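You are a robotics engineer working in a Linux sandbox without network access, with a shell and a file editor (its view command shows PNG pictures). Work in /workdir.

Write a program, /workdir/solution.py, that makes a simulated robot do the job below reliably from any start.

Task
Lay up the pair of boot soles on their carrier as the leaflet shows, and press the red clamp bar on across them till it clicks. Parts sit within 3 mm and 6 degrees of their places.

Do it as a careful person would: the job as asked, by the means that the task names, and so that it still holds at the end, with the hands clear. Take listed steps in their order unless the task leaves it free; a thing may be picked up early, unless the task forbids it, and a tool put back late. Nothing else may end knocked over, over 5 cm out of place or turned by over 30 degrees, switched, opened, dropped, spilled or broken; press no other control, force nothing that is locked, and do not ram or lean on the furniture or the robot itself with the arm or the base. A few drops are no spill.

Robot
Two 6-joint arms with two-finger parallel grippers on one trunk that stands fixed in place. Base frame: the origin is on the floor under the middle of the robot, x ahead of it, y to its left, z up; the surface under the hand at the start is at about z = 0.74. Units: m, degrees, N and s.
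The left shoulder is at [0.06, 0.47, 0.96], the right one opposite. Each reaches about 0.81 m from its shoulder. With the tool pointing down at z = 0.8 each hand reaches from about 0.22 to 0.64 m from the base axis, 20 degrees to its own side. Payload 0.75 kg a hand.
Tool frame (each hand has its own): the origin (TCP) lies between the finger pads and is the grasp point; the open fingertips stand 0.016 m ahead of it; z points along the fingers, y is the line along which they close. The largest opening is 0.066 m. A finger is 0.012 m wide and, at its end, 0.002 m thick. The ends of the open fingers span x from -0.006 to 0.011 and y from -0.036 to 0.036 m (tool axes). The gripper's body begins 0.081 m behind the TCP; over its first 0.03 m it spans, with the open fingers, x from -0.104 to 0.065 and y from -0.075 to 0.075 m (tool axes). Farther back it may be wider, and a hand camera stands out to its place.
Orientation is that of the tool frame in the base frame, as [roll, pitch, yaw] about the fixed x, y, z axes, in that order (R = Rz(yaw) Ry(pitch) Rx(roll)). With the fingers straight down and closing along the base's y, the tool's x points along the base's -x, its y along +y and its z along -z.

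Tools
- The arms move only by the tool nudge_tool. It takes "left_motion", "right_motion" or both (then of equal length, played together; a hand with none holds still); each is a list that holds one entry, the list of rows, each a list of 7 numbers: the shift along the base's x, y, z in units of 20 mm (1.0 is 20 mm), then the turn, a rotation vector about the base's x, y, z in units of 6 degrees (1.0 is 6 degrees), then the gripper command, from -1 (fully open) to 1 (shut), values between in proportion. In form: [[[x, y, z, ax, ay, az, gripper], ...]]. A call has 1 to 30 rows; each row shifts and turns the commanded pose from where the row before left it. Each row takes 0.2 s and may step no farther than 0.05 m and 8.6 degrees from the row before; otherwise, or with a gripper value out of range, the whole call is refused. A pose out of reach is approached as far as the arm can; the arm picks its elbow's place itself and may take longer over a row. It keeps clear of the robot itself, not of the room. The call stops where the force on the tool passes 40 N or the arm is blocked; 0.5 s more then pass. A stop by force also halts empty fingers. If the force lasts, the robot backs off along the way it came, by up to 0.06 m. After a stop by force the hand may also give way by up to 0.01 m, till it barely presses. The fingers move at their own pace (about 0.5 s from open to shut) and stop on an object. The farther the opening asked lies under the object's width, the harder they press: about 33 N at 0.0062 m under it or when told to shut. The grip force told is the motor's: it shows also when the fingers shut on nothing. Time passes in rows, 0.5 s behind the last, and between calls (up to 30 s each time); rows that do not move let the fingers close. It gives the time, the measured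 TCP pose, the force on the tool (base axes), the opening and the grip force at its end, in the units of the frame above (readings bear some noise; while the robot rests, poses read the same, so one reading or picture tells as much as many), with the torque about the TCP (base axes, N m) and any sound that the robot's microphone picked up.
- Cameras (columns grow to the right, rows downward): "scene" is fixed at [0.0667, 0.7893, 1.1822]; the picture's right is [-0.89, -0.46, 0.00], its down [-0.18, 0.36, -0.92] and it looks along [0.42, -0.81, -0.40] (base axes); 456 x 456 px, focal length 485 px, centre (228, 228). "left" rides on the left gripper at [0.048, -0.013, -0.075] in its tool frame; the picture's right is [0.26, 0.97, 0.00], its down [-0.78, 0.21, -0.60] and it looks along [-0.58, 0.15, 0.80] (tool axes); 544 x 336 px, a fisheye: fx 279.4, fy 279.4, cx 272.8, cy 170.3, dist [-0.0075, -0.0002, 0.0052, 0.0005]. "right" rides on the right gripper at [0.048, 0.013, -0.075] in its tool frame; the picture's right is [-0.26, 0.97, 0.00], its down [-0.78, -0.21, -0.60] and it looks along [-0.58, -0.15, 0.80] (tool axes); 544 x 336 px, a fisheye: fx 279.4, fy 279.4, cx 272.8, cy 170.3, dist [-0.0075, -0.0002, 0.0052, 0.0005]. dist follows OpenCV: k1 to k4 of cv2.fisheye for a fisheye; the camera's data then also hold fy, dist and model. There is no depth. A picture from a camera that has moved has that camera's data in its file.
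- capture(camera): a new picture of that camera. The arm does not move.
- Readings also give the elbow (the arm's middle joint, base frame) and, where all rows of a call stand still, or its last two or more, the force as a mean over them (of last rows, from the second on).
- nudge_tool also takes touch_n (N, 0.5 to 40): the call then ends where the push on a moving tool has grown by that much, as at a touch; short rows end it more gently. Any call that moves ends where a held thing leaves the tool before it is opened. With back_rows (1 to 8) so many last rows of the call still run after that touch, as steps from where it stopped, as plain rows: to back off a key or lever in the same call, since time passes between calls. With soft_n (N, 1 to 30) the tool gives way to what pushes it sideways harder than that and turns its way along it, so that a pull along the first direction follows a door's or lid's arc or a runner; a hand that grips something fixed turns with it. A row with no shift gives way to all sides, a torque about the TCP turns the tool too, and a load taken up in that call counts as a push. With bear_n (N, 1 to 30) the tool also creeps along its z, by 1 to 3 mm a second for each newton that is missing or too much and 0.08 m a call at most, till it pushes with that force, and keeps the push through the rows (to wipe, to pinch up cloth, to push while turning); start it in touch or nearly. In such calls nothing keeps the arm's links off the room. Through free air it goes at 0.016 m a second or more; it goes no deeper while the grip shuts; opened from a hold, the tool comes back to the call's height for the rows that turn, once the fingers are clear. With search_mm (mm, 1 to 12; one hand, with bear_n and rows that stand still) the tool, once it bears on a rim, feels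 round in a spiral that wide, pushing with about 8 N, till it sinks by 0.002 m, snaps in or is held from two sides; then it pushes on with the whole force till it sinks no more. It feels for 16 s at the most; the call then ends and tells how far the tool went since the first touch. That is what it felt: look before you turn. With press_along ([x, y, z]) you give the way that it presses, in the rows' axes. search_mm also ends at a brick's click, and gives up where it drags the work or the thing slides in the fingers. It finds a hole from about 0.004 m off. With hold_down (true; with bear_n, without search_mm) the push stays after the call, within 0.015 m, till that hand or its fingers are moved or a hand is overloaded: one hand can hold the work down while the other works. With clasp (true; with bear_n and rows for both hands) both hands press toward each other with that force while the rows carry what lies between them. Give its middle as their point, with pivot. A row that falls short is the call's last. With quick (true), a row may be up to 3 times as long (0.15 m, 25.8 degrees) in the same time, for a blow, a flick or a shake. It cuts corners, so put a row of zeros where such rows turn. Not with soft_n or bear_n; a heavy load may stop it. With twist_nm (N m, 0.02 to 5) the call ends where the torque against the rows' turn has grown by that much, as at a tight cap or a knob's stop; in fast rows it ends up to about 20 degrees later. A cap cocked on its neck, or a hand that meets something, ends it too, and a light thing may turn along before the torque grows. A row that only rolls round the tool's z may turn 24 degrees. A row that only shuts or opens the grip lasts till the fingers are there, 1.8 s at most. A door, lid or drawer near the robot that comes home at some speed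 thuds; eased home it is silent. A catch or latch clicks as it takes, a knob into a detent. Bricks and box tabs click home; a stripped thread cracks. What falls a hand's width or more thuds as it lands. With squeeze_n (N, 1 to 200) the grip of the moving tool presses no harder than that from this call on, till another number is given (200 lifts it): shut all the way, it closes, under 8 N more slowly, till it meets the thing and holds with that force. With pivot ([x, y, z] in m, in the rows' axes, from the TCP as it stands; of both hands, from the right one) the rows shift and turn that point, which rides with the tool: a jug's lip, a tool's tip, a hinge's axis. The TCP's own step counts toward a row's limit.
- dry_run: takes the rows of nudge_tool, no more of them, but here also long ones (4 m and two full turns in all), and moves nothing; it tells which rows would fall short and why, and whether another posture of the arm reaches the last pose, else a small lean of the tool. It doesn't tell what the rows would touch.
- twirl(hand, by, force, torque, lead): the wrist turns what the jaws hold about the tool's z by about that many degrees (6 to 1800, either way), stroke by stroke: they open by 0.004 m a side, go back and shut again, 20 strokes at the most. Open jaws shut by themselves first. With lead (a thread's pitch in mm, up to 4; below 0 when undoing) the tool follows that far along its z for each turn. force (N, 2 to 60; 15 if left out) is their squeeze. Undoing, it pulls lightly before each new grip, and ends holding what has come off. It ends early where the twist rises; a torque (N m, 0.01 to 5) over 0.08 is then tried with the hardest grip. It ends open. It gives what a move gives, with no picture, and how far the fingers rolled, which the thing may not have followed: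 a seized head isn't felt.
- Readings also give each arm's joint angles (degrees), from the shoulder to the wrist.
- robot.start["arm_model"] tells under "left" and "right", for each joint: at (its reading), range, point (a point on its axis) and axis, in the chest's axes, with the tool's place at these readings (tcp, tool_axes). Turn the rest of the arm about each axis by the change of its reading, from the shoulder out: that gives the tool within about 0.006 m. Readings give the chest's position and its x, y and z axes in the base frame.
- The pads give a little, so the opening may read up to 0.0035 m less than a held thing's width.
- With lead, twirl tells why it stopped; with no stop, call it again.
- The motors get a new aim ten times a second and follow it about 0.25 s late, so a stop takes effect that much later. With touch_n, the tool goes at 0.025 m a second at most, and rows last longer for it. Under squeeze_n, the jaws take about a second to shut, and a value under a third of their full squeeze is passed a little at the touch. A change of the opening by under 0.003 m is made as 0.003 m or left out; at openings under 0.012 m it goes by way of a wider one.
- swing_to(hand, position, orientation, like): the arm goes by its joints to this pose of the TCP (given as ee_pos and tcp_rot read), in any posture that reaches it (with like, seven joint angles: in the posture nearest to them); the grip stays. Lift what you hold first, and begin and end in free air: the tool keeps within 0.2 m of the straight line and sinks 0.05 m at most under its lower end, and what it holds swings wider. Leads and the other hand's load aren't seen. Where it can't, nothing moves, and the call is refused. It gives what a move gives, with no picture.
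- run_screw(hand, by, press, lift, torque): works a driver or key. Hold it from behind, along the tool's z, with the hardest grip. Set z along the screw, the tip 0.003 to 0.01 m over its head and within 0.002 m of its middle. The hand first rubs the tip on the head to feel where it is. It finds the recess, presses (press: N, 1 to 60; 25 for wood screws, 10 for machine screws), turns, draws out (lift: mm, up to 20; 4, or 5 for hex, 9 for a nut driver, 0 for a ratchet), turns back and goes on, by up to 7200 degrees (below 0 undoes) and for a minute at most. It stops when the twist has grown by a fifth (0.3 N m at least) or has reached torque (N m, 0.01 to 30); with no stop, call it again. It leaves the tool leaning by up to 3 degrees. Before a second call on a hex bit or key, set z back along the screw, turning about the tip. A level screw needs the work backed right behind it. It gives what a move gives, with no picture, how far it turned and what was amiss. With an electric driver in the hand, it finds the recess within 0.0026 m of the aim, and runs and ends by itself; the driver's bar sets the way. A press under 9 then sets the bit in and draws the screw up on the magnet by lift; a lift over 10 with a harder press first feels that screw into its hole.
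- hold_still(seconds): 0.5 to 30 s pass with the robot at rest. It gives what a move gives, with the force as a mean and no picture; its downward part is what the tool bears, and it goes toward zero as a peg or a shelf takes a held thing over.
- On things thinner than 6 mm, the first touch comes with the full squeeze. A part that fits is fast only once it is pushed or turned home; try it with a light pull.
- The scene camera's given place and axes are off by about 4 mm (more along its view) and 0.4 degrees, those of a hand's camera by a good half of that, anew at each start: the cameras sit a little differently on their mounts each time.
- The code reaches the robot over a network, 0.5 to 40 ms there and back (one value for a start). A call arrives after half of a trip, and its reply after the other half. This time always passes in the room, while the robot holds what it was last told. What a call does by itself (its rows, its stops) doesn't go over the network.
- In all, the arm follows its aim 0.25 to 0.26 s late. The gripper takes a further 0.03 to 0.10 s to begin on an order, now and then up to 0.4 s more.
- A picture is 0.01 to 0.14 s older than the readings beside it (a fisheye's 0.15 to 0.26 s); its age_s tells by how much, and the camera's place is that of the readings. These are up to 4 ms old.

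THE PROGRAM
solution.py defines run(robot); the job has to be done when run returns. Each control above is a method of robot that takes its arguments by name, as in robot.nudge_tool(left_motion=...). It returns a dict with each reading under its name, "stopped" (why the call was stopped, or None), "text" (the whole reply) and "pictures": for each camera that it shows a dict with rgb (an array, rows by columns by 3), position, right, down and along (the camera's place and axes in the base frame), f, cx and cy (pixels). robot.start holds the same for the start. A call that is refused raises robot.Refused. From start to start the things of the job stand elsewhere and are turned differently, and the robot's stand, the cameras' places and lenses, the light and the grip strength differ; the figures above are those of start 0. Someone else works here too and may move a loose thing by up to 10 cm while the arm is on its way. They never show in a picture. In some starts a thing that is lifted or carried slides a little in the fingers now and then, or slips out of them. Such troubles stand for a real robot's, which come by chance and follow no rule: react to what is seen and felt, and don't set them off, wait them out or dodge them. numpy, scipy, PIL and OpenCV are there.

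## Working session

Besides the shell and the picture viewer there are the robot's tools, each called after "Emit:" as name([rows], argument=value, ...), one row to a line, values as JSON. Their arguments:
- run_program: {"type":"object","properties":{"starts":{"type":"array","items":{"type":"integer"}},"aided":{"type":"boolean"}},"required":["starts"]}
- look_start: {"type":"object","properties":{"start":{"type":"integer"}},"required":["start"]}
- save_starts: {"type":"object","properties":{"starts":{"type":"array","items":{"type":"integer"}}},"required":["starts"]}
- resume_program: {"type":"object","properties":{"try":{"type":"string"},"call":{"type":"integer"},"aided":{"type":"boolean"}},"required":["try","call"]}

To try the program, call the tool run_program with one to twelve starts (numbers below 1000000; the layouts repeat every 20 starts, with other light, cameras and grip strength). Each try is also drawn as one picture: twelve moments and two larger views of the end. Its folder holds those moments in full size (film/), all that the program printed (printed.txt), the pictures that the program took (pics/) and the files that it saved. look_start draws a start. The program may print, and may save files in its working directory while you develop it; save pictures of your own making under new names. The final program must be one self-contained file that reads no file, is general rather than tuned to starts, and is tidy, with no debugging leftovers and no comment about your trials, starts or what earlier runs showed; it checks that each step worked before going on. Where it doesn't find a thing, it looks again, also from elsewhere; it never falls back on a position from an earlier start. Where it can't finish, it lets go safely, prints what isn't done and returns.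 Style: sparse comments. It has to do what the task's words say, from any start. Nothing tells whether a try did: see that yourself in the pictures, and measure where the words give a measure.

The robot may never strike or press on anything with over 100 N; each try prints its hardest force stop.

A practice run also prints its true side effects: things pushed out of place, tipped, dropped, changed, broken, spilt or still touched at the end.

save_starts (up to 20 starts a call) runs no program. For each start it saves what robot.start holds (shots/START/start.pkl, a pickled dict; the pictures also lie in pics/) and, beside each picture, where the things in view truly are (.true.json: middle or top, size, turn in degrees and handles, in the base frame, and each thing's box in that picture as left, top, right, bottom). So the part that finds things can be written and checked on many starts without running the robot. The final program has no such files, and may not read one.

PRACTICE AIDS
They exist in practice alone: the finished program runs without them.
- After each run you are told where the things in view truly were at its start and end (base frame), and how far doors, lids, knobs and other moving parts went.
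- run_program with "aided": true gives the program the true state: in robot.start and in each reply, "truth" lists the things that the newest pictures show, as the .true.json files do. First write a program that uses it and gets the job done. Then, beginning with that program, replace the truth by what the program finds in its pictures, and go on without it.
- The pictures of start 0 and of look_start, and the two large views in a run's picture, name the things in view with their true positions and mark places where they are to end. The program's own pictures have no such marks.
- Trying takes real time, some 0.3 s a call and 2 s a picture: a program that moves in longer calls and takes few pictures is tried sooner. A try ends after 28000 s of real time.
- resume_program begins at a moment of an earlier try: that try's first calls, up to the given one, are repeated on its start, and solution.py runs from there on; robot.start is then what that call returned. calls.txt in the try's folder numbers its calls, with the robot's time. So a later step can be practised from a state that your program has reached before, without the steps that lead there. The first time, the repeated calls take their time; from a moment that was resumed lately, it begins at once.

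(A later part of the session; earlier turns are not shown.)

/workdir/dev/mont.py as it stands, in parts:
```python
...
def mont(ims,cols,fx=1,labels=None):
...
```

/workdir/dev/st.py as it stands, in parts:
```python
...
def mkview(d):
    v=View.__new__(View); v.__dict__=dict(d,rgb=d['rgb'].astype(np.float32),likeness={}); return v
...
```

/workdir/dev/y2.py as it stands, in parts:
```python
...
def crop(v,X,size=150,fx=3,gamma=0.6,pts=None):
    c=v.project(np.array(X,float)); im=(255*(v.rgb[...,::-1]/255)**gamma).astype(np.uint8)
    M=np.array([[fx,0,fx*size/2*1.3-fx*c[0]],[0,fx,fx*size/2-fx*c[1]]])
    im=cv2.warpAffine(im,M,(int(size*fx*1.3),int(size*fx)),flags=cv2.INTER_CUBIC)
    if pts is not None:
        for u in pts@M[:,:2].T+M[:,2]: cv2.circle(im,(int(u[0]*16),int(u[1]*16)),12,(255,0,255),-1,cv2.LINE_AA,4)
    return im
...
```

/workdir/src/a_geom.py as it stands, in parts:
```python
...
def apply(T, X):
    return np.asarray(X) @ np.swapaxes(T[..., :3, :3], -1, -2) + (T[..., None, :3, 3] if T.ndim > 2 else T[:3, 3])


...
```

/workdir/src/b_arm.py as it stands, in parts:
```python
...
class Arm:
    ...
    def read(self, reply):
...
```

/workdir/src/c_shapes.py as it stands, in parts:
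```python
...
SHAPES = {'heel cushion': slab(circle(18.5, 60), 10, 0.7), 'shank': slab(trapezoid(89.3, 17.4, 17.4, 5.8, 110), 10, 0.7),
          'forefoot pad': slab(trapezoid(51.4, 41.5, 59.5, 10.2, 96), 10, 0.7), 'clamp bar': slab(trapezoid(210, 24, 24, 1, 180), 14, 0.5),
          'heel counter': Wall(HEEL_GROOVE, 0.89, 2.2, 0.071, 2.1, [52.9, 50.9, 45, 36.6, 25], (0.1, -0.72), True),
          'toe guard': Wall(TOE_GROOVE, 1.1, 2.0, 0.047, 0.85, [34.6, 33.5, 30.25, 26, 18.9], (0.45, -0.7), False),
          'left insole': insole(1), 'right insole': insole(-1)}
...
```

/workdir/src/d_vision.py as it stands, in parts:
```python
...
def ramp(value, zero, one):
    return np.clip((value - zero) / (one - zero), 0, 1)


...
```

```bash
cd /workdir && cat src/f_plan.py src/g_job.py
```

```text
# ---------------------------------------------------------------- room for the hand


def cloud(cells, spacing):
    """Points along the edges and diagonals of convex cells."""
    P = []
    for cell in cells:
        a, b = (cell[k] for k in np.triu_indices(len(cell), 1))
        P.append((a + (b - a) * np.linspace(0, 1, 40)[:, None, None]).reshape(-1, 3))
    P = np.vstack(P)
    return P[np.unique(np.round(P / spacing), axis=0, return_index=True)[1]]


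def box(x, y, z):
    return np.stack(np.meshgrid(x, y, z), -1).reshape(-1, 3).astype(float)


FINGER = np.vstack([WEDGE, cloud([WEDGE], 6), cloud([BOSS], 16)])
BODY = [box((-20, 20), (-75, 75), (-81, -111)), box((30, 66), (-35, 35), (-68, -111)), box((-104, -60), (-25, 25), (-93, -111))]
BODY = np.vstack(BODY + [cloud(BODY, 22)])


def hand_points(opening):
    return np.vstack(fingers(FINGER, opening) + [BODY])


class Relief:
    """Height of whatever stands at each spot, from polygons with their heights."""
    CELL, CORNER, SIZE = 2, np.array([-200, -900]), (900, 640)

    def __init__(self, patches, ground):
        self.maps = {0: np.full(self.SIZE, ground, np.float32)}
        for height, polygon in sorted(patches, key=lambda patch: patch[0]):
            cv2.fillPoly(self.maps[0], [((polygon[:, :2] - self.CORNER) / self.CELL * 16).astype(np.int32)], float(height), 8, 4)

    def clearance(self, X, margin=0):
        """How far the lowest of some points lies over all that is within a margin of it."""
        if margin not in self.maps:
            self.maps[margin] = cv2.dilate(self.maps[0], cv2.getStructuringElement(cv2.MORPH_ELLIPSE, (margin // self.CELL * 2 + 1,) * 2))
        j, i = np.moveaxis(np.rint((X[..., :2] - self.CORNER) / self.CELL).astype(int), -1, 0)
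        return (X[..., 2] - self.maps[margin][i.clip(0, self.SIZE[0] - 1), j.clip(0, self.SIZE[1] - 1)]).min(-1)


def patches(cells, T):
    placed = [apply(T, cell).astype(np.float32) for cell in cells]
    return [(P[:, 2].max(), cv2.convexHull(P[:, :2].copy())[:, 0]) for P in placed]


def fixtures(carrier):
    """The carrier, and room left for the leaflet and other things that lie behind and beside the boards."""
    inner = CARRIER.sole - normals(CARRIER.sole) * 3.5
    rim = np.vstack([CARRIER.sole, CARRIER.sole[:1], inner[:1], inner[::-1]])
    flat = [(z, P * [1, side]) for side in (1, -1) for z, P in ((FLOOR, CARRIER.sole), (RIM, rim))]
    flat += [(PLATE, trapezoid(330, 270, 270, 1, 200)), (POST + 1, circle(9.5, 16)), (PIN, circle(4.5, 12))]
    strip = lambda x, y0, y1: np.array([(x, y0), (900, y0), (900, y1), (x, y1)])
    flat += [(760 + 1.3 * k, strip(235 + k, -300, 200)) for k in range(0, 180, 15)] + [(790, strip(235, -700, 700))]
    flat += [(815, strip(-300, 530 * side, 900 * side)) for side in (1, -1)]
    return [(z, apply(carrier, lifted(P, 0))) for z, P in flat]


def strain(hand, T):
    """How near a pose of the tool takes the joints to their limits; infinite where it is out of reach."""
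    _, upper, elbow, forearm, pitch, roll = np.moveaxis(ik(hand, T)[0], -1, 0)
    near = np.array([ramp(upper, 55, 67), ramp(elbow - KINK, 40, 10), ramp(abs(forearm), 80, 150),
                     ramp(pitch, 30, 10), ramp(pitch, 105, 120), ramp(abs(roll), 148, 168)])
    return np.where((near >= 1).any(0), np.inf, (near ** 2).sum(0))


def awkwardness(hand, tools, opening, relief):
    """Cost of working at each of some poses of the tool."""
    cost = strain(hand, tools) + strain(hand, shift(z=45) @ tools)
    able = np.isfinite(cost)
    X = apply(tools[able], hand_points(opening))
    tight, loose = relief.clearance(X, 2), relief.clearance(X, 6)
    cost[able] += np.where(tight < -1.5, np.inf, ramp(loose, 0, -6) + 2 * ramp(relief.clearance(X[:, -len(BODY):], 6), 15, 0))
    return cost


# ---------------------------------------------------------------- the parts and how to hold them

# colour, width between the fingers, depth of the seat, play in it, turns that leave the part alike
KINDS = {'heel cushion': ('blue', 38, 6, 1.0, range(0, 360, 15)), 'shank': ('yellow', 18, 6, 1.1, (0, 180)),
         'forefoot pad': ('orange', 55, 6, 1.0, (0,)), 'heel counter': ('white', 3, 6, 1.6, (0,)), 'toe guard': ('black', 3, 6, 1.6, (0,)),
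         'insole': ('teal', 57, 0, 1.5, (0,)), 'clamp bar': ('red', 24, PIN - POST, 3.0, (0, 180))}
# where the left insole's waist can lie, with the insole across both soles between the post and the walls
CROSSINGS = [(-47, -10, 89), (-46, 0, 89), (-45, 10, 89), (-45, 20, 89), (-45, 40, 87), (-46, 60, 87), (45, 0, -91), (47, -20, -89)]


def pinches(kind, side, shape):
    """Frames whose y is a line to close along and whose origin is for the lowest corner of the fingers, with their costs."""
    if isinstance(shape, Wall):
        found = []
        for k in range(6, 43, 3):
            n, z = np.r_[shape.normal[k], 0], max(shape.height[k] - 15, 12)
            up, along = unit(n * shape.flare + [0, 0, 1]), np.cross([0, 0, 1], n)
            found.append((pose(np.c_[along, np.cross(up, along), up], np.r_[shape.base[k], z] + n * shape.flare * z), ((k - 24) / 24) ** 2))
        return found
    return {'heel cushion': [(level(0, 0, 5.2, yaw), 0) for yaw in range(0, 180, 15)],
            'shank': [(level(x, 0, 5.2, 0), (x / 25) ** 2) for x in (-20, -10, 0, 10, 20)],
            'forefoot pad': [(level(0, 0, 5.2, 90), 0)] + [
                (level(15.5 - 17.6 * np.tan(np.radians(abs(yaw))), 0, 5.2, yaw), (yaw / 18) ** 2) for yaw in (-24, -17, -10, 10, 17, 24)],
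            'insole': [(level(-22, 5.6 * side, 0, 0), 0), (level(-34, 5.1 * side, 0, 3 * side), 0.3)],
            'clamp bar': [(level(x, 0, 4, 0), (x / 45) ** 2) for x in range(-60, 61, 20)]}[kind]


class Part:
    def __init__(self, kind, side):
        self.kind, self.side = kind, side
        self.name = {1: 'left ', -1: 'right ', 0: ''}[side] + kind
        self.shape = SHAPES.get(self.name) or SHAPES[kind]
        self.colour, self.width, self.depth, self.play, self.turns = KINDS[kind]
        self.opening = min(self.width + 15, 66)
        self.place = place(kind, side)
        self.pose, self.seated = None, False
        self.grasps, self.costs = self.ways_to_hold()

    def ways_to_hold(self):
        """Poses of the tool in the part's frame. Those cost least that give the hand's camera a full view from above."""
        frames, costs = map(np.array, zip(*pinches(self.kind, self.side, self.shape)))
        k, flip, lean = (a.ravel() for a in np.meshgrid(range(len(frames)), (0, 180), np.arange(-50, 46, 5)))
        tips = shift(-0.1 * lean, 0, 5 * abs(np.sin(np.radians(lean))))
        tools = frames[k] @ turn(2, flip) @ tips @ turn(1, lean) @ DOWN @ shift(*-FINGERTIP)
        X = apply(inv(tools), self.shape.points) - [47.7, 0, -74.8]
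        ahead = np.degrees(np.arctan2(-X[..., 0], X[..., 2]))
        shown = ((ahead < 68) & ((ahead > 27) | (ahead > 5) & (abs(X[..., 1]) < self.width / 2 + 2))).mean(1)
        cost = costs[k] + ((lean - 20) / 40) ** 2 + (lean / 45) ** 2 + 2 * (1 - shown) ** 2
        free = Relief(patches(self.shape.cells, np.eye(4)), -99).clearance(apply(tools, hand_points(self.opening)), 2) > 0
        return tools[free], cost[free]

    def places(self, carrier):
        return carrier @ self.place @ turn(2, np.array(self.turns))


def stations(part, carrier, relief):
    """Free spots where a part can be put down to be taken anew: on a board, or, for an insole, across the soles."""
    T = np.array([level(x, y * side, 0, yaw) for side in (1, -1) for x, y in ((-70, 195), (0, 195), (-60, 235), (0, 235), (60, 235), (-60, 285), (0, 285))
                  for yaw in range(0, 360, 30)]) @ shift(*-part.shape.centre[:2])
    top = lambda T, margin: -relief.clearance(apply(carrier @ T, lifted(np.vstack([part.shape.points, part.shape.inside])[:, :2], 0)), margin)
    T = shift(z=BOARD) @ T[(top(T, 8) < BOARD + 2) & (abs(apply(T, part.shape.foot)[..., 1]).min(1) > 160)]
    if part.kind == 'insole':
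        x, y, yaw = np.transpose(CROSSINGS)
        across = level(x, y * part.side, 0, yaw * part.side) @ shift(22, -5.6 * part.side)
        T = np.vstack([T, shift(z=top(across, 0)) @ across])
    return carrier @ T[T[:, 2, 3] < POST]


def plan(part, carrier, relief, held=None):
    """The cheapest hand and grasp, and where to take the part with them: to its place, or to a station on the way there."""
    def costs(poses, hands=SIDE, grasps=part.grasps, own=part.costs / 2):
        tools = (poses[:, None] @ grasps).reshape(-1, 4, 4)
        return np.stack([awkwardness(hand, tools, part.opening, relief).reshape(len(poses), len(grasps)) + own for hand in hands], 1)

    goals = part.places(carrier)
    lands = shift(z=min(part.depth, 1.5) + 3.5 * bool(held)) @ goals
    first = ([held[0]], held[1][None], 0) if held else (list(SIDE), part.grasps, part.costs / 2)
    start = 0 if held else costs(part.pose[None])
    total = start + costs(lands, *first)
    if total.min() > 4.5 + 2 * bool(held):
        halts = stations(part, carrier, relief)
        at_halts = costs(halts)
        onward = (at_halts + costs(lands).min(0)).min((1, 2), initial=np.inf) + 3
        onward = np.minimum(onward, (at_halts + (at_halts + onward[:, None, None]).min(0, initial=np.inf)).min((1, 2), initial=np.inf) + 3)
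        total = np.vstack([total, start + (costs(shift(z=3.5) @ halts, *first) if held else at_halts) + onward[:, None, None]])
        goals = np.vstack([goals, halts])
    goal, hand, grasp = np.unravel_index(total.argmin(), total.shape)
    return total.min(), first[0][hand], first[1][grasp], goals[goal], goal < len(lands)


# ---------------------------------------------------------------- looking and moving


def gaze(hand, target, distance, spin):
    """Joint angles that point the hand's camera at a target from above."""
    away, eye = target - shoulder(hand), mount(hand)[:3, 3]
    for lean in range(0, 50, 10):
        R = (turn(2, np.degrees(np.arctan2(away[1], away[0]))) @ turn(1, -lean) @ turn(2, spin * SIDE[hand]) @ DOWN)[:3, :3]
        q, short = ik(hand, pose(R, target - R @ (eye + distance * unit(FINGERTIP - eye))), 25)
        if short < 15:
            break
    return q


def shows(view, shape, colour, T, free):
    """How much of a shape's place has its colour; not a number if too little of that place is in view."""
    uv = view.project(shape.inside, T)
    seen = sample(free, uv) > 0
    return sample(view.colour(colour), uv[seen]).mean() if seen.mean() > 0.3 else np.nan


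class Hold:
    """A part in a hand. The grasp is the tool's pose in the part's frame."""

    def __init__(self, part, arm, grasp):
        self.part, self.hand, self.origin = part, arm.hand, part.pose
        self.grasp = self.anchor = grasp
        self.share = 0
        across, pinch = unit(grasp[:3, 1] * [1, 1, 0]), apply(grasp, [1.5, 0, 13])
        self.shape = part.shape.squashed(across, arm.opening + 1.2) if part.kind == 'forefoot pad' else part.shape
        self.hub = inv(grasp) @ level(*part.shape.hub(pinch), heading(grasp @ turn(2, 90)) - 90)


class Bench:
    """Both arms, and what is known of the carrier and the parts."""

    def __init__(self, robot):
        self.robot = robot
        self.arms = {hand: Arm(robot, hand) for hand in SIDE}
        self.cal = Calibration()
        self.white = {hand: np.ones(3) for hand in SIDE}
        self.parts = [Part(kind, side) for kind in PLACES for side in (1, -1)] + [Part('clamp bar', 0)]
        self.hold = self.busy = None

    def known(self, but=None):
        for part in self.parts:
            if part.seated:
                part.pose = self.cal.carrier() @ part.place
        return [part for part in self.parts if part.pose is not None and part is not but]

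    def relief(self, but=None):
        ground = BOARD if but is None or self.hold else min(apply(but.pose, but.shape.points)[:, 2].min(), BOARD)
        return Relief(fixtures(self.cal.carrier()) + [p for part in self.known(but) for p in patches(part.shape.cells, part.pose)], ground)

    def holds(self, hand):
        return self.hold if self.hold and self.hold.hand == hand else None

    def tool(self, hand):
        return self.cal.tool(hand, self.arms[hand].q)

    def run_through(self, hand, poses, free=True):
        path = np.unwrap(np.vstack([self.arms[hand].q, ik(hand, np.array(poses), 6)[0]]), period=360, axis=0)[1:]
        path[:, 5] = path[:, 5].clip(-172, 172)
        self.arms[hand].follow([self.cal.reading(hand, q) for q in path], free)

    def line(self, hand, *corners, free=False):
        """Straight from pose to pose, in short rows."""
        poses = [self.tool(hand) @ shift(*FINGERTIP)]
        for corner in corners:
            start = poses[-1]
            d = gap_between(corner @ shift(*FINGERTIP), start)
            for s in np.linspace(0, 1, int(norm(d[:3]) / 9 + norm(d[3:]) / 3) + 3)[1:]:
                s = s * (2 - s)
                poses.append(pose(twist(d * s)[:3, :3] @ start[:3, :3], start[:3, 3] + d[:3] * s))
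        self.run_through(hand, np.array(poses[1:]) @ shift(*-FINGERTIP), free)

    def travel(self, hand, goal, room=14):
        """Straight up, across no higher than need be, and straight down to the goal's joint angles."""
        arm = self.arms[hand]
        start = ik(hand, self.tool(hand))[0]
        start += 360 * np.round((arm.q - start) / 360)
        count = int(max(norm((goal - start)[3:]) / 7.5, abs(goal - start)[:3].max() / 4, norm((fk(hand, goal) - fk(hand, start))[:3, 3]) / 22)) + 6
        s = np.cumsum(np.minimum(np.minimum(np.arange(count), np.arange(count, 0, -1)), 4))[:, None]
        s = s / s[-1]
        T = fk(hand, start + (goal - start) * s)
        points = hand_points(max(arm.opening, 33 * (1 - arm.grip)))
        hold = self.holds(hand)
        if hold:
            points = np.vstack([points, apply(inv(hold.grasp), hold.shape.points)])
            up = T[:, :3, :3] @ hold.grasp[2, :3]
            upright = Rotation.from_rotvec(np.cross(up, unit(up[0] + (up[-1] - up[0]) * s))).as_matrix()
            T = T @ shift(z=-HAND)
            T[:, :3, :3] = upright @ T[:, :3, :3]
            T = T @ shift(z=HAND)
        rise = np.maximum(room - self.relief(hold and hold.part).clearance(apply(T, points), 10), 0)
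        rise = (rise - 4 * np.maximum(abs(np.arange(count) - np.arange(count)[:, None]) - 1, 0)).max(1).clip(0)
        steps = lambda height: height * (1 - np.cos(np.linspace(0, np.pi, int(height / 11) + 3)[1:-1])) / 2 if height > 1 else np.zeros(0)
        down = np.r_[steps(rise[-1])[::-1], 0] if rise[-1] > 0 else np.zeros(0)
        self.run_through(hand, [*shift(z=steps(rise[0])) @ T[0], *shift(z=rise) @ T, *shift(z=down) @ T[-1]])

    def picture(self, hand):
        view = View(self.robot.capture(camera=hand)['pictures'][hand], self.arms[hand], self.white[hand])
        view.T = self.cal.camera(view)
        view.hide_fingers(self.cal.tool(hand, view.q))
        return view

    def look(self, hand):
        """A picture, which also updates the pose of the held part and of the carrier."""
        view = self.picture(hand)
        if self.holds(hand):
            self.check_hold(view)
        free, carrier = view.without(self.known()), self.cal.carrier()
        view.carrier = carrier
        if len(outline(view, CARRIER, carrier, free)[0]) > 120:
            fit = lock([view], CARRIER, 'light', carrier, [8, 8, 0, 0, 0, 2], [10, 10, 4, 2, 2, 3], free=[free])
            note('carrier', view, fit, CARRIER, free, gap_between(fit.T @ shift(*CARRIER.centre), carrier @ shift(*CARRIER.centre)))  #dbg
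            if fit.share > 0.6:
                self.cal.update(view, fit)
        if self.holds(hand):
            self.hold.part.pose = self.cal.tool(hand, view.q) @ inv(self.hold.grasp)
        return view

    def check_hold(self, view):
        """Measure how the part lies in the fingers. Its outline tells little of its depth, so that stays as it was unless the part has slid."""
        hold, tool = self.hold, self.cal.tool(view.hand, view.q)
        part, hub, anchor = hold.part, tool @ hold.hub, tool @ inv(hold.anchor)
        wall, pitch = isinstance(part.shape, Wall), 0.4 if part.kind in ('heel cushion', 'forefoot pad') else 2.5
        shape = hold.shape.sunk(6) if wall and hold.share else hold.shape
        near, wide = (([0, 0, 6, 0, 6, 10], [2, 0.8, 3, 1.2, 4, 6]), ([0, 0, 12, 0, 12, 12], [2, 0.8, 8, 1.2, 8, 10])) if wall else (
            ([4, 0, 2, 0, 0, 8], [2.5, 0.7, 1, 1.2, min(2 * pitch, 1.5), 4]), ([12, 0, 12, 0, 12 * (pitch > 1), 4], [8, 1, 8, 1.5, 3 * pitch, 3]))
        if hold.share:
            fit = Fit([view], shape, part.colour, tool @ inv(hold.grasp), [0.6, 0.3, 0.3, 0.4, pitch, 0.6], anchor, hub)
        else:
            fit = lock([view], shape, part.colour, anchor, *near, hub, tries=6)
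        note('held', view, fit, shape, view.free, gap_between(inv(hub) @ fit.T @ inv(anchor) @ hub, np.eye(4)))  #dbg
        if fit.share < max(hold.share - 0.15, 0.65):
            slid = lock([view], shape, part.colour, anchor, *wide, hub, tries=8)
            note('held wide', view, slid, shape, view.free, gap_between(inv(hub) @ slid.T @ inv(anchor) @ hub, np.eye(4)))  #dbg
            if slid.share > max(fit.share + 0.12, 0.62):
                fit, hold.share = slid, 0
        if fit.share < (0.3 if hold.share else 0.5):
            raise Trouble(f'the {part.name} is not seen in the hand')
        part.pose, hold.grasp = fit.T, inv(fit.T) @ tool
        if not hold.share:
            hold.anchor, hold.share = hold.grasp, fit.share

    def view_of(self, hand, x, y, distance, spin):
        """Look at a spot given in the carrier's frame."""
        self.travel(hand, gaze(hand, apply(self.cal.carrier(), [x, y, 770]), distance, spin), 40)
        return self.look(hand)

    def another_view(self, hand, target, distance, views):
        """Look at a point from a direction unlike those of earlier views."""
        q = np.array([gaze(hand, target, distance, spin) for spin in range(-180, 180, 20)])
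        tools = fk(hand, q)
        sight = unit((tools @ mount(hand))[:, :3, 3] - target)
        cost = np.minimum(strain(hand, tools), 5) + abs(q - self.arms[hand].q).max(1) / 150 + ramp(sight[:, 2], 0.8, 0.5)
        for view in views:
            cost += 3 * ramp(sight @ unit(view.T[:3, 3] - target), 0.8, 1)
        self.travel(hand, q[cost.argmin()], 25)
        return self.look(hand)

    def use(self, hand):
        if self.busy not in (None, hand):
            self.park(self.busy)
        self.busy = hand

    def park(self, hand):
        self.arms[hand].set_grip(66)
        self.travel(hand, gaze(hand, apply(self.cal.carrier(), [0, 330 * SIDE[hand], 770]), 330, 90), 25)

    # ------------------------------------------------------------ finding things

    def find_carrier(self, hand):
        for x, y, spin in ((500, 30, 140), (450, 100, 0), (560, -20, -120), (480, 60, 70)):
            q = gaze(hand, np.array([x, y * SIDE[hand], 770]), 330, spin)
            self.travel(hand, q, 40)
            view = self.picture(hand)
            if not self.cal.mounted[hand]:
                view.T = mount(hand)
                fit = lock([view], Fingers(view.opening), 'light', np.eye(4), [4, 4, 4, 0, 0, 0], [3, 3, 3, 0.01, 0.01, 0.01], free=[view.frame])
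                note('fingers', view, fit, Fingers(view.opening), view.frame, fit.T[:3, 3])  #dbg
                if fit.share < 0.5:
                    continue
                self.cal.mounts[hand], self.cal.mounted[hand] = inv(fit.T) @ mount(hand), True
                view.T = self.cal.camera(view)
                view.hide_fingers(self.cal.tool(hand, view.q))
            for _, T in search([view], [view.free], CARRIER, 'light', 0, (300, 750, -250, 250), np.arange(-21, 22, 3)):
                fit = lock([view], CARRIER, 'light', T, [4, 4, 0, 6, 6, 0], [20, 20, 20, 5, 5, 5], tries=6)
                note('found carrier', view, fit, CARRIER, view.free, fit.T[:3, 3])  #dbg
                if fit.share > 0.6:
                    if not any(self.cal.x):
                        self.cal.loosen(40, fit.T)
                    self.cal.update(view, fit)
                    sole = sample(view.rgb, view.project(CARRIER.inside, view.carrier))
                    sole = sole[(sole.mean(1) > np.percentile(sole.mean(1), 30)) & (sole.max(1) < 250) | (sole.mean(1) == np.sort(sole.mean(1))[len(sole) // 2])]
                    self.white[hand] = np.median(sole / sole.mean(1)[:, None], 0)
                    return
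        raise Trouble('the carrier is not to be seen')

    def refine(self, part, views, T, span, rocks=False):
        """Fit a part near a pose. One view tells little of a flat part's tilt."""
        sunk = part.depth == 6 and norm(apply(T, part.shape.centre) - apply(self.cal.carrier() @ part.place, part.shape.centre)) < 6
        free, shape = [view.without(self.known(part)) for view in views], part.shape.sunk(FLOOR - T[2, 3]) if sunk else part.shape
        rocks = rocks or part.width < 5
        fit = lock(views, shape, part.colour, T, [span, span, 0, *[min(2 * span, 8) * rocks] * 2, 4], [10, 10, 4, *[10 if rocks else 1] * 2, 10], free=free)
        seen = [shows(view, shape, part.colour, fit.T, mask) for view, mask in zip(views, free)]
        fit.worth = fit.share * min(np.nan_to_num(np.fmax.reduce(seen)) * 2, 1) * min(fit.count / 30, 1)
        note(part.name, views[-1], fit, shape, free[-1], np.r_[gap_between(fit.T @ shift(*part.shape.centre), T @ shift(*part.shape.centre)), fit.worth])  #dbg
        return fit

    def spot(self, part, views, area, heights):
        """The best fit of a part anywhere in an area of the table."""
        free = [view.without(self.known(part)) for view in views]
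        yaws = [0] if len(part.turns) > 2 else np.arange(0, 360 / len(part.turns), 10)
        found = sorted((hit for z in heights for hit in search(views, free, part.shape, part.colour, z, area, yaws)), key=lambda hit: -hit[0])
        fits = [self.refine(part, views, T, 4) for score, T in found[:3] if score > max(0.2, 0.75 * found[0][0])]
        return max(fits, key=lambda fit: fit.worth, default=None)

    def survey(self, hand):
        side = SIDE[hand]
        self.find_carrier(hand)
        for x, y, distance, spin in ((-40, 60, 230, 0), (30, 50, 220, -80), (40, 60, 200, 110)):
            self.view_of(hand, x, y * side, distance, spin)
        views = [self.view_of(hand, x, y * side, 325, spin) for x, y, spin in ((-70, 260, -100), (0, 330, 0), (60, 280, 100))]
        x, y = self.cal.carrier()[:2, 3]
        area = (x - 260, x + 260, *sorted([y + 140 * side, y + 560 * side]))
        for part in self.parts:
            if part.pose is None and (part.side == side or part.kind in ('insole', 'clamp bar')):
                fit = self.spot(part, views, area, [SPACERS if part.kind == 'insole' else BOARD])
                if fit and fit.worth > 0.65:
                    part.pose = fit.T
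        self.park(hand)

    def find(self, part):
        """Look for a part about where it was last seen, then all over the table."""
        middle = apply(self.cal.carrier(), [0, 0, BOARD])
        spots = [middle + [0, y, 0] for y in (290, 0, -290)]
        if part.pose is not None:
            spots.insert(0, np.r_[apply(part.pose, part.shape.centre)[:2], BOARD])
        part.pose, part.seated = None, False
        for spot in spots:
            hand, views = 'left' if spot[1] > 0 else 'right', []
            self.use(hand)
            self.arms[hand].set_grip(66)
            for _ in range(3):
                views.append(self.another_view(hand, spot, 310, views))
            fit = self.spot(part, views, (spot[0] - 230, spot[0] + 230, spot[1] - 220, spot[1] + 220), (TABLE, BOARD, SPACERS, FLOOR, FLOOR + 10))
            if fit and fit.worth > 0.3:
                spot, views = apply(fit.T, part.shape.centre), []
                for _ in range(2):
                    views.append(self.another_view(hand, spot, 220, views))
                flat, aslant = (self.refine(part, views, fit.T, 6, rocks) for rocks in (False, True))
                fit = aslant if aslant.worth > flat.worth + 0.15 else flat
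                if fit.worth > 0.55:
                    part.pose = fit.T
                    return
        raise Trouble(f'the {part.name} is not to be seen')
```

```bash
cd /workdir && cat src/h_lay.py dev/rec.py dev/x4.py dev/y8.py dev/y5.py dev/y6.py
```

```text
# ---------------------------------------------------------------- the job


class Job(Bench):
    def approach(self, part):
        """Choose hand and grasp, and measure the part anew from just over it."""
        for _ in range(4):
            if part.pose is None:
                self.find(part)
            cost, hand, grasp, _, _ = plan(part, self.cal.carrier(), self.relief(part))
            note('plan', None, None, None, None, (part.name, hand, round(cost, 1), round(np.degrees(np.arctan2(grasp[2, 0], -grasp[2, 2])))))  #dbg
            if np.isinf(cost):
                raise Trouble(f'no way to take the {part.name}')
            self.use(hand)
            before = part.pose
            self.arms[hand].set_grip(66)
            self.travel(hand, ik(hand, shift(z=45) @ before @ grasp)[0])
            fit = self.refine(part, [self.look(hand)], before, 8)
            if fit.worth < 0.5:
                self.find(part)
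                continue
            part.pose = fit.T @ turn(2, (heading(before) - heading(fit.T)) * (len(part.turns) > 2))
            if tilt(part.pose) < 4:
                part.pose = level(*apply(part.pose, part.shape.centre), heading(part.pose)) @ shift(*-part.shape.centre)
            if norm(gap_between(part.pose @ grasp, before @ grasp)[:3]) < 12:
                return hand, grasp
        raise Trouble(f'the {part.name} does not keep still')

    def pick(self, part):
        hand, grasp = self.approach(part)
        arm, goal, tip = self.arms[hand], part.pose @ grasp, shift(*FINGERTIP)
        arm.jaws(part.opening)
        self.line(hand, part.pose @ shift(z=part.shape.centre[2] * 2 + 12 - apply(grasp, FINGERTIP)[2]) @ grasp, goal, free=True)
        high = (self.tool(hand) @ tip - goal @ tip)[2, 3]
        if abs(high) > 1.4 and part.width > 5:
            self.line(hand, shift(z=9) @ goal, shift(z=-0.6 * np.clip(high, -3, 3)) @ goal)
        note('at', None, None, None, None, gap_between(self.tool(hand) @ tip, goal @ tip))  #dbg
        off = gap_between(inv(goal @ tip) @ self.tool(hand) @ tip, np.eye(4))
        arm.jaws(0)
        note('shut', None, None, None, None, (arm.opening, arm.reply[hand + '_gripper_force']))  #dbg
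        if not 0.7 * part.width - 4 < arm.opening < part.width + 6:
            self.let_go(hand, part)
            raise Trouble(f'the fingers missed the {part.name}')
        self.hold = Hold(part, arm, grasp @ shift(off[0], 0, off[2]))
        self.line(hand, shift(z=25) @ self.tool(hand), free=True)
        self.look(hand)

    def lower(self, goal, final):
        """Set the held part down at a pose in the carrier's frame. A part that lands on the brink of its seat is lifted and tried anew."""
        hand, part = self.hold.hand, self.hold.part
        middle, aim = shift(*part.shape.centre[:2]), np.zeros(3)
        depth, sink = (part.depth, 2) if final and part.depth else (0, -0.5)
        tool = lambda carrier, z: carrier @ goal @ middle @ level(*aim[:2], z, aim[2]) @ inv(middle) @ self.hold.grasp
        hover = max(depth + 10, 6 - self.relief(part).clearance(apply(self.cal.carrier() @ goal, part.shape.points), 6))
        self.travel(hand, ik(hand, tool(self.cal.carrier(), hover))[0])
        for attempt in range(8):
            if attempt:
                self.line(hand, shift(z=depth + 8 - foot[:, 2].min()) @ self.tool(hand))
            carrier = self.look(hand).carrier
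            now = inv(carrier @ goal) @ part.pose
            if len(part.turns) > 2:
                goal = goal @ turn(2, heading(now))
            self.line(hand, tool(carrier, max(now[2, 3] - 3, depth + 4)), tool(carrier, sink))
            self.cal.loosen(0.5)
            now = inv(self.look(hand).carrier @ goal) @ part.pose
            miss = np.r_[(inv(middle) @ now @ middle)[:2, 3], heading(now)]
            foot, ways = apply(now, self.hold.shape.foot), circle(1, 24).T
            overhang = ((foot[:, :2] @ ways).max(0) - (part.shape.foot[:, :2] @ ways).max(0)).max()
            note('poke', None, None, None, None, np.r_[miss, overhang, foot[:, 2].min(), foot[:, 2].max(), self.arms[hand].force[2]])  #dbg
            if not final or foot[:, 2].max() < max(depth - 1.2, 3) and overhang < part.play + 0.12 * attempt:
                return
            wish = 0.7 * circle(1, 5)[attempt % 5] * (attempt > 2) * bool(depth)
            aim += 0.7 * (np.r_[wish, 0] - miss.clip(-2, 2))

    def let_go(self, hand, part):
        self.arms[hand].rest()
        self.arms[hand].jaws(part.opening)
        self.hold = None
        self.line(hand, shift(z=45) @ self.tool(hand), free=True)
        self.arms[hand].jaws(66)

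    def put(self):
        hand, part, carrier = self.hold.hand, self.hold.part, self.cal.carrier()
        cost, _, _, goal, final = plan(part, carrier, self.relief(part), (hand, self.hold.grasp))
        note('put', None, None, None, None, (round(cost, 1), final))  #dbg
        if np.isinf(cost):
            raise Trouble(f'no way to put the {part.name} down')
        self.lower(inv(carrier) @ goal, final)
        self.let_go(hand, part)
        if final:
            self.inspect(hand, part)

    def inspect(self, hand, part):
        """Measure from two sides whether a part sits in its place."""
        views = [self.look(hand)]
        views.append(self.another_view(hand, apply(part.pose, part.shape.centre), 190, views))
        carrier = self.cal.carrier()
        for view in views:
            view.T = carrier @ inv(view.carrier) @ view.T
        places = part.places(carrier)
        place = places[abs(wrap(heading(places) - heading(part.pose))).argmin()]
        fit = self.refine(part, views, place, 2)
        miss = gap_between(fit.T @ shift(*part.shape.centre), place @ shift(*part.shape.centre))
        note('inspect', None, None, None, None, np.r_[miss, fit.worth])  #dbg
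        part.pose = fit.T
        part.seated = fit.worth > 0.5 and norm(miss[:2]) < 2.5 and miss[2] < {'clamp bar': 6, 'toe guard': 3, 'insole': 2.5}.get(part.kind, 1.6) and tilt(fit.T) < 3.5
        if fit.worth <= 0.5:
            self.find(part)

    def press(self, bar):
        y, yaw, lean = (a.ravel() for a in np.meshgrid((-12, 12), np.arange(0, 360, 15), np.arange(-30, 41, 5)))
        relief = self.relief()
        tools = level(0, y, -relief.clearance(apply(self.cal.carrier(), [[0, 12, 0]])) + 5 * abs(np.sin(np.radians(lean))), yaw) @ turn(1, lean) @ DOWN @ shift(*-FINGERTIP)
        costs = np.array([awkwardness(hand, self.cal.carrier() @ shift(z=2) @ tools, 0, relief) + (lean / 20) ** 2 for hand in SIDE])
        side, k = np.unravel_index(costs.argmin(), costs.shape)
        hand = list(SIDE)[side]
        note('press', None, None, None, None, (hand, y[k], yaw[k], lean[k]))  #dbg
        self.use(hand)
        arm = self.arms[hand]
        arm.set_grip(0)
        self.travel(hand, ik(hand, self.cal.carrier() @ shift(z=25) @ tools[k])[0])
        view = self.look(hand)
        self.line(hand, view.carrier @ shift(z=1) @ tools[k])
        for force in (10, 20, 30):
            arm.nudge([[0, 0, 0, 0, 0, 0, 1]] * 3, bear_n=force, press_along=[0, 0, -1])
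            note('pressed', None, None, None, None, (arm.force, gap_between(self.tool(hand) @ shift(*FINGERTIP), view.carrier @ tools[k] @ shift(*FINGERTIP)), arm.reply['text'][-300:]))  #dbg
            self.look(hand)
        arm.nudge([[0, 0, 0.7, 0, 0, 0, 1]] * 4)
        arm.sync(arm.q)

    def recover(self):
        """After a stop or a failed check: get the arms clear and the hand empty."""
        for arm in self.arms.values():
            if arm.astray:
                arm.nudge([[0, 0, 0.6, 0, 0, 0, arm.grip]] * 3)
                arm.sync(arm.q)
        if self.hold:
            hand, part = self.hold.hand, self.hold.part
            if self.arms[hand].opening > 0.5:
                self.travel(hand, ik(hand, shift(z=20) @ self.hold.origin @ self.hold.grasp)[0])
                self.line(hand, shift(z=1.5) @ self.hold.origin @ self.hold.grasp)
                part.pose = self.hold.origin
            self.let_go(hand, part)
            self.find(part)

    def lay(self, part):
        for _ in range(3):
            try:
                self.pick(part)
                self.put()
            except Trouble as trouble:
                note('TROUBLE', None, None, None, None, trouble)  #dbg
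                self.recover()
            if part.seated:
                return
        raise Trouble(f'the {part.name} could not be laid')

    def work(self):
        for hand, side in SIDE.items():
            self.arms[hand].sync(ik(hand, shift(360, 420 * side, 1000) @ DOWN)[0])
        for hand in SIDE:
            self.survey(hand)
        for part in self.parts:
            self.lay(part)
        self.press(self.parts[-1])
        self.park(self.busy)


def run(robot):
    Job(robot).work()


import pickle, traceback
np.set_printoptions(precision=2,suppress=True,linewidth=200)
LOG=[]; NOTES=[]; CLOCK=[0,0]
def note(what,view,fit,shape,free,data):
    NOTES.append('%d t%.0f %s %s %s'%(CLOCK[1],CLOCK[0],what,'' if fit is None else 'sh%.2f n%d'%(fit.share,fit.count),data if not isinstance(data,tuple) else ' '.join(map(str,data))))
class Recorder:
    def __init__(s,robot): s.robot=robot; s.start=robot.start; s.Refused=robot.Refused; LOG.append(('start',{},{k:v for k,v in robot.start.items() if k!='pictures'}))
    def __getattr__(s,name):
        def call(**kw):
            CLOCK[1]+=1
            try: r=getattr(s.robot,name)(**kw)
            except s.robot.Refused as e: LOG.append((name,kw,str(e))); NOTES.append('refused '+str(e)); raise
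            CLOCK[0]=r.get('clock',CLOCK[0]); c=dict(r)
            c['pictures']={k:{a:b for a,b in p.items() if a!='rgb'} for k,p in r.get('pictures',{}).items()}
            if r.get('stopped') or 'sound' in r.get('text','').lower() or 'click' in r.get('text','').lower(): NOTES.append('%d TEXT %s'%(CLOCK[1],[l for l in r['text'].split('\n') if not l.startswith(('left_','right_','chest','clock'))]))
            LOG.append((name,kw,c)); return r
        return call
_run=run
def run(robot):
    try: _run(Recorder(robot))
    except Exception: NOTES.append(traceback.format_exc()); print(NOTES[-1][-200:])
    pickle.dump(LOG,open('log.pkl','wb')); open('notes.txt','w').write('\n'.join(NOTES)+'\n')
_lay=Job.lay
def lay(s,part):
    try: _lay(s,part)
    except Trouble as t: note('SKIP',None,None,None,None,t)
Job.lay=lay
exec(open('/workdir/dev/y2.py').read().rsplit('if __name__',1)[0])
import types,os
f='/tmp/pre.pkl'
if not os.path.exists(f):
  out=[]
  for rn in ['019_start%d'%k for k in (0,3,5,7,8,14)]:
    N,V=cached(rn)
    for i,n in enumerate(N):
        if 'toe guard' in n['what'] and n['call']>37 and any(m['what']=='plan' for m in N[i-2:i]): out.append((rn,n,V[n['call']]))
  pickle.dump(out,open(f,'wb'))
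ims=[]; E=[]
for rn,n,d in pickle.load(open(f,'rb')):
    v=mkview(d); v.T=n['viewT']; part=Part('toe guard',1 if 'left' in n['what'] else -1)
    me=types.SimpleNamespace(cal=types.SimpleNamespace(carrier=lambda:n['C']),known=lambda p:[])
    c=apply(n['T'],part.shape.centre); t=min([t for t in n['truth'] if 'toe' in t['name']],key=lambda t:norm(np.array(t['centre'])*1000-c)); z=np.array(t['foot_top_z'])*1000
    if z[0]==752 or n['data'][6]<.4: continue
    before=inv(twist(np.r_[0,0,0,n['data'][3:6]]))@n['T']; before[:3,3]=0; before[:3,3]=apply(n['T'],part.shape.centre)-n['data'][:3]-apply(before,part.shape.centre)
    f=Bench.refine(me,part,[v],before,8); P=apply(f.T,np.vstack(part.shape.cells))[:,2]
    e=np.r_[np.r_[P.min(),P.max()]-z,tilt(f.T)-t['tilt']]; E.append(np.r_[e,z[0]>760,f.worth])
    if 'v' in sys.argv: print(rn[9:],n['call'],'w%.2f'%f.worth,'z',z[0],e.round(1),t['tilt'])
    if '%s:%d'%(rn[9:],n['call']) in sys.argv: ims.append(crop(v,apply(f.T,part.shape.centre),160,3,pts=outline(v,part.shape,f.T,v.free)[1]))
E=np.array(E)
for k in (0,1): m=E[:,3]==k; print(['board','sole'][k],m.sum(),'med',np.median(E[m],0),'rms',np.sqrt((E[m,:3]**2).mean(0)))
if ims: cv2.imwrite('/workdir/v/a.png',mont(ims,3))
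exec(open('/workdir/dev/y2.py').read().rsplit('if __name__',1)[0])
import types,os
kind=sys.argv[1]; verbose=len(sys.argv)>2 and sys.argv[2]=='v'
runs=[a for a in sys.argv[2:] if a!='v'] or ['019_start%d'%k for k in (0,3,5,7,8,14)]
E=[]; LOGN=[]; SH=[]; lost=0
def note(what,view,fit,shape,free,data): LOGN.append((what,fit.share,data))
current_G=Bench.check_hold.__globals__; current_G['note']=note
def seqs(rn):
    f=f'/tmp/seq_{rn}_{kind}.pkl'
    if os.path.exists(f): return pickle.load(open(f,'rb'))
    N,V=cached(rn); out=[]
    for i,n in enumerate(N):
        if n['what']=='plan': lean=n['data'][3]
        if n['what']=='shut': cur=None; opening=n['data'][0]
        if n['what']=='held' and kind in n['part']:
            if cur is None: cur=[]; out.append((lean,opening,cur))
            cur.append(dict(n,v=V[n['call']],poke=any(m['what']=='poke' and m['call']==n['call'] for m in N[i:i+5])))
    pickle.dump(out,open(f,'wb')); return out
for rn in runs:
  for lean,opening,cur in seqs(rn):
    hold=None; line=''
    for n in cur:
        d=n['v']; v=mkview(d); v.T=n['viewT']; tool=n['tool']
        if hold is None:
            fr=tool@shift(*FINGERTIP); anchor=inv(fr@twist(n['data'])@inv(fr))@n['T']
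            part=Part(kind,1 if 'left' in n['part'] else -1 if 'right' in n['part'] else 0); part.pose=anchor
            hold=Hold(part,types.SimpleNamespace(hand=v.hand,opening=opening),inv(anchor)@tool)
        me=types.SimpleNamespace(hold=hold,cal=types.SimpleNamespace(tool=lambda h,q:tool))
        LOGN.clear()
        try: Bench.check_hold(me,v)
        except Trouble as t: lost+=1; line+=' %d LOST'%n['call']; continue
        s='/'.join('%.2f'%l[1] for l in LOGN)
        if n is cur[0]: SH.append(hold.share); line+=' '+s+str(LOGN[-1][2].round(1))
        if n['poke'] and 'carrier' in d:
            rel=inv(d['carrier'])@d['T']@inv(v.T)@part.pose
            P=apply(rel,np.vstack(hold.shape.cells)); c=apply(rel,part.shape.centre); c[2]=(P[:,2].min()+P[:,2].max())/2
            car=[t for t in n['truth'] if 'carrier' in t['name']]
            if not car: continue
            C=level(*np.array(car[0]['centre'][:2])*1000,0,car[0]['yaw']+90)
            t=min([t for t in n['truth'] if kind in t['name']],key=lambda t:norm(apply(inv(C),np.array(t['centre'])*1000)-c))
            if norm(c[:2])>150: continue
            e=np.r_[c-apply(inv(C),np.array(t['centre'])*1000),wrap(heading(rel)+heading(C)-t['yaw'],90)*(kind!='heel cushion'),tilt(rel)-t['tilt']]; E.append(np.r_[e,lean])
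            if line.count('\n')<2 or n is cur[-1]: line+='\n      %d %s %s t%d'%(n['call'],s,e.round(1),t['tilt'])
    if verbose: print(rn[4:],cur[0]['call'],n['part'][0],v.hand[0],lean,line)
E=np.array(E); print(kind,'lost',lost,'share',np.percentile(SH,[10,50]))
for nm,m in(('pos',E[:,5]>=0),('neg',E[:,5]<0)):
    if m.any(): print('  ',nm,m.sum(),'median',np.median(E[m,:5],0),'rms',np.sqrt((E[m,:5]**2).mean(0)))
exec(open('/workdir/dev/bundle.py').read())
runs=['019_start%d'%k for k in (0,3,5,7,8,14)]
D=[]
for rn in runs:
    N,V=cached(rn)
    for i,n in enumerate(N):
        if n['call']<38: continue
        if 'toe guard' in n['what']:
            sh=SHAPES['toe guard']; c=apply(n['T'],sh.centre); ts=[t for t in n['truth'] if 'toe' in t['name']]
            if not ts: continue
            t=min(ts,key=lambda t:norm(np.array(t['centre'])*1000-c))
            if i+1<len(N) and N[i+1]['what']=='inspect' and t['tilt']==0 and t['foot_top_z'][0]==0.772:
                side=1 if 'left' in n['what'] else -1
                ks=sorted(k for k in V if k<=n['call'])[-2:]; D.append(dict(views=[mkview(V[k]) for k in ks],T=n['C']@place('toe guard',side),mode='seated',name=n['what'],C=n['C'],side=side,id=(rn,n['call'])))
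            elif (N[i-1]['what']=='plan' or N[i-2]['what']=='plan') and t['tilt']==0 and n['T'][2,3]<758 and n['share']>.6:
                v=mkview(V[n['call']]); v.T=n['viewT']; D.append(dict(views=[v],T=level(*n['T'][:3,3],heading(n['T'])),mode='board',name=n['what'],z=t['foot_top_z'][0]*1000,id=(rn,n['call'])))
        if n['what']=='held' and n['part'] and 'toe' in n['part'] and any(m['what']=='shut' for m in N[i-2:i]):
            v=mkview(V[n['call']]); v.T=n['viewT']; D.append(dict(views=[v],T=n['T'],mode='held',name=n['part'],tool=n['tool'],id=(rn,n['call'])))
    del N,V
pickle.dump([dict(d,views=[dict(v.__dict__,rgb=v.rgb.astype(np.uint8)) for v in d['views']]) for d in D],open('/tmp/toe.pkl','wb'))
print([ (m,sum(d['mode']==m for d in D)) for m in ('seated','board','held')])
exec(open('/workdir/dev/y2.py').read().rsplit('if __name__',1)[0])
D=pickle.load(open('/tmp/toe.pkl','rb'))
for d in D: d['views']=[mkview(v) for v in d['views']]
def make(p): return Wall(TOE_GROOVE,p[0],p[1],p[2]/100,p[3],list(p[4:9]),p[9:11],False)
p=np.array([0.9,2.26,4.9,1.9,33.5,32.5,29.6,25.4,17.8,0,-0.25]); sig=np.array([.5,.3,2,2,.5,1,1,1,2,1,1])
def relock(p):
    sh=make(p)
    for d in D:
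        if d['mode']=='held':
            f=lock(d['views'],sh,'black',d['T'],[6,0,6,0,6,6],[6,2,6,3,5,5],d['tool']@shift(*FINGERTIP),tries=6); d['T']=f.T; d['share']=f.share
    print(np.round([d['share'] for d in D if d['mode']=='held'],2))
def solve(D,p,iters=4):
    p=np.array(p,float); p0=p.copy(); steps=.05
    for it in range(iters):
        n=len(p); H=np.diag(np.r_[1/np.square(sig),np.zeros(6*len(D))]); b=np.r_[(p0-p)/np.square(sig),np.zeros(6*len(D))]; res={}
        shapes=[make(p)]+[make(p+np.eye(n)[k]*steps) for k in range(n)]
        for j,d in enumerate(D):
            S=[s.sunk(6) if d['mode']=='seated' else s for s in shapes]; sl=np.r_[np.arange(n),n+6*j+np.arange(6)]; T=d['T']
            fr=pose(np.eye(3),T[:3,3])
            for v in d['views']:
                eye=apply(inv(T),v.T[:3,3]); E=[s.edges(eye)[0] for s in S]
                if len({len(e) for e in E})>1: continue
                X,uv,nn,tone=outline(v,S[0],T,v.free); idx=np.array([norm(E[0]-x).argmin() for x in X])
                off,ok=find_edges(v,'black',uv,nn,tone,4 if it<2 else 2.5)
                J=[((v.project(e[idx],T)-uv)*nn).sum(1)/steps for e in E[1:]]+[((v.project(X,fr@twist(np.eye(6)[k]*.01)@inv(fr)@T)-uv)*nn).sum(1)*100 for k in range(6)]
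                J=np.array(J).T; w=ok/(1+(off/(1.2 if it<2 else .6))**2)/.8**2
                H[np.ix_(sl,sl)]+=J.T*w@J; b[sl]+=J.T*w@off; res.setdefault(d['mode'],[]).extend(off[ok])
            sp=np.array({'seated':[5,5,.3,.2,.2,5],'board':[9,9,2.5,.5,.5,9],'held':[9,9,99,99,99,99]}[d['mode']]); z0=d.setdefault('z',T[2,3])
            away=np.r_[0,0,T[2,3]-z0,gap_between(T,level(0,0,0,heading(T)))[3:5],0]
            H[sl[n:],sl[n:]]+=1/sp**2; b[sl[n:]]-=away/sp**2
        x=np.linalg.solve(H,b); p+=x[:n]
        for j,d in enumerate(D): fr=pose(np.eye(3),d['T'][:3,3]); d['T']=fr@twist(x[n+6*j:n+6*j+6])@inv(fr)@d['T']
    print(np.round(p,2).tolist(),{m:round(np.median(np.abs(r)),2) for m,r in res.items()},'sd',np.sqrt(np.diag(inv(H))[:n]))
    for m in('seated','board'): print(m,np.array([d['T'][2,3]-d['z'] for d in D if d['mode']==m]))
    return p
for k in range(3):
    relock(p); p=solve(D,p)
for d in D:
    if d['mode']=='seated': print(d['id'],d['side'],gap_between(inv(d['C']@place('toe guard',d['side']))@d['T'],np.eye(4)))
sh=make(p); H=[d for d in D if d['mode']=='held']
for d in H:
    G=inv(d['tool'])@d['T']; W=apply(G,sh.inside); k=norm(W-[2.4,0,10]).argmin(); nn=G[:3,:3]@np.r_[sh.normal[k%47+1],-sh.flare]
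    print(d['id'],round(d['share'],2),W[k],nn,round(tilt(d['T']),1))
ims=[crop(d['views'][-1],apply(d['T'],sh.centre),230,2.1,pts=outline(d['views'][-1],sh.sunk(6) if d['mode']=='seated' else sh,d['T'],d['views'][-1].free)[1]) for d in [H[0],H[8],H[16],H[22],[d for d in D if d['mode']=='seated'][2],[d for d in D if d['mode']=='board'][2]]]
cv2.imwrite('/workdir/v/a.png',mont(ims,3))
```

```bash
cd /workdir && cat dev/y2.py && cat > dev/z1.py <<'E'
exec(open('/workdir/dev/y2.py').read().rsplit('if __name__',1)[0])
P=pickle.load(open('/tmp/pre.pkl','rb'))
print(len(P))
ims=[]
def black(rgb):
    r, g, b = np.moveaxis(np.log(rgb + 6), -1, 0)
    light, red, blue = np.exp((r + g + b) / 3), r - g, b - g
    return np.maximum(ramp(np.hypot(red+0.02,blue-0.04),0.2,0.1)*ramp(light,165,125),ramp(light,75,50))
for rn,n,d in P[::max(len(P)//6,1)][:6]:
    v=mkview(d); v.T=n['viewT']; sh=SHAPES['toe guard']
    c=apply(n['T'],sh.centre)
    ims.append(crop(v,c,200,2))
    w=copy.copy(v); w.rgb=np.repeat(black(cv2.GaussianBlur(v.rgb,(0,0),.7)/v.white.astype(np.float32))[...,None]*255,3,2)
    ims.append(crop(w,c,200,2))
cv2.imwrite('/workdir/v/a.png',mont(ims,4))
E
python3 dev/z1.py
```

```text
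exec(open('/workdir/dev/st.py').read().rsplit('if __name__',1)[0]); globals().update(current())
def crop(v,X,size=150,fx=3,gamma=0.6,pts=None):
    c=v.project(np.array(X,float)); im=(255*(v.rgb[...,::-1]/255)**gamma).astype(np.uint8)
    M=np.array([[fx,0,fx*size/2*1.3-fx*c[0]],[0,fx,fx*size/2-fx*c[1]]])
    im=cv2.warpAffine(im,M,(int(size*fx*1.3),int(size*fx)),flags=cv2.INTER_CUBIC)
    if pts is not None:
        for u in pts@M[:,:2].T+M[:,2]: cv2.circle(im,(int(u[0]*16),int(u[1]*16)),12,(255,0,255),-1,cv2.LINE_AA,4)
    return im
if __name__=='__main__':
    ims=[]
    for a in sys.argv[1:]:
        rn,c=a.split(':'); N,V=cached(rn); c=int(c)
        n=[n for n in N if n['call']==c and 'toe' in n['what']][-1]
        for k in sorted(k for k in V if k<=c)[-2:]:
            v=mkview(V[k]); sh=SHAPES['toe guard']
            ims.append(crop(v,apply(n['T'],sh.centre),180,2.2,pts=outline(v,sh.sunk(6),n['T'],v.free)[1]))
    cv2.imwrite('/workdir/v/a.png',mont(ims,4))
36
```

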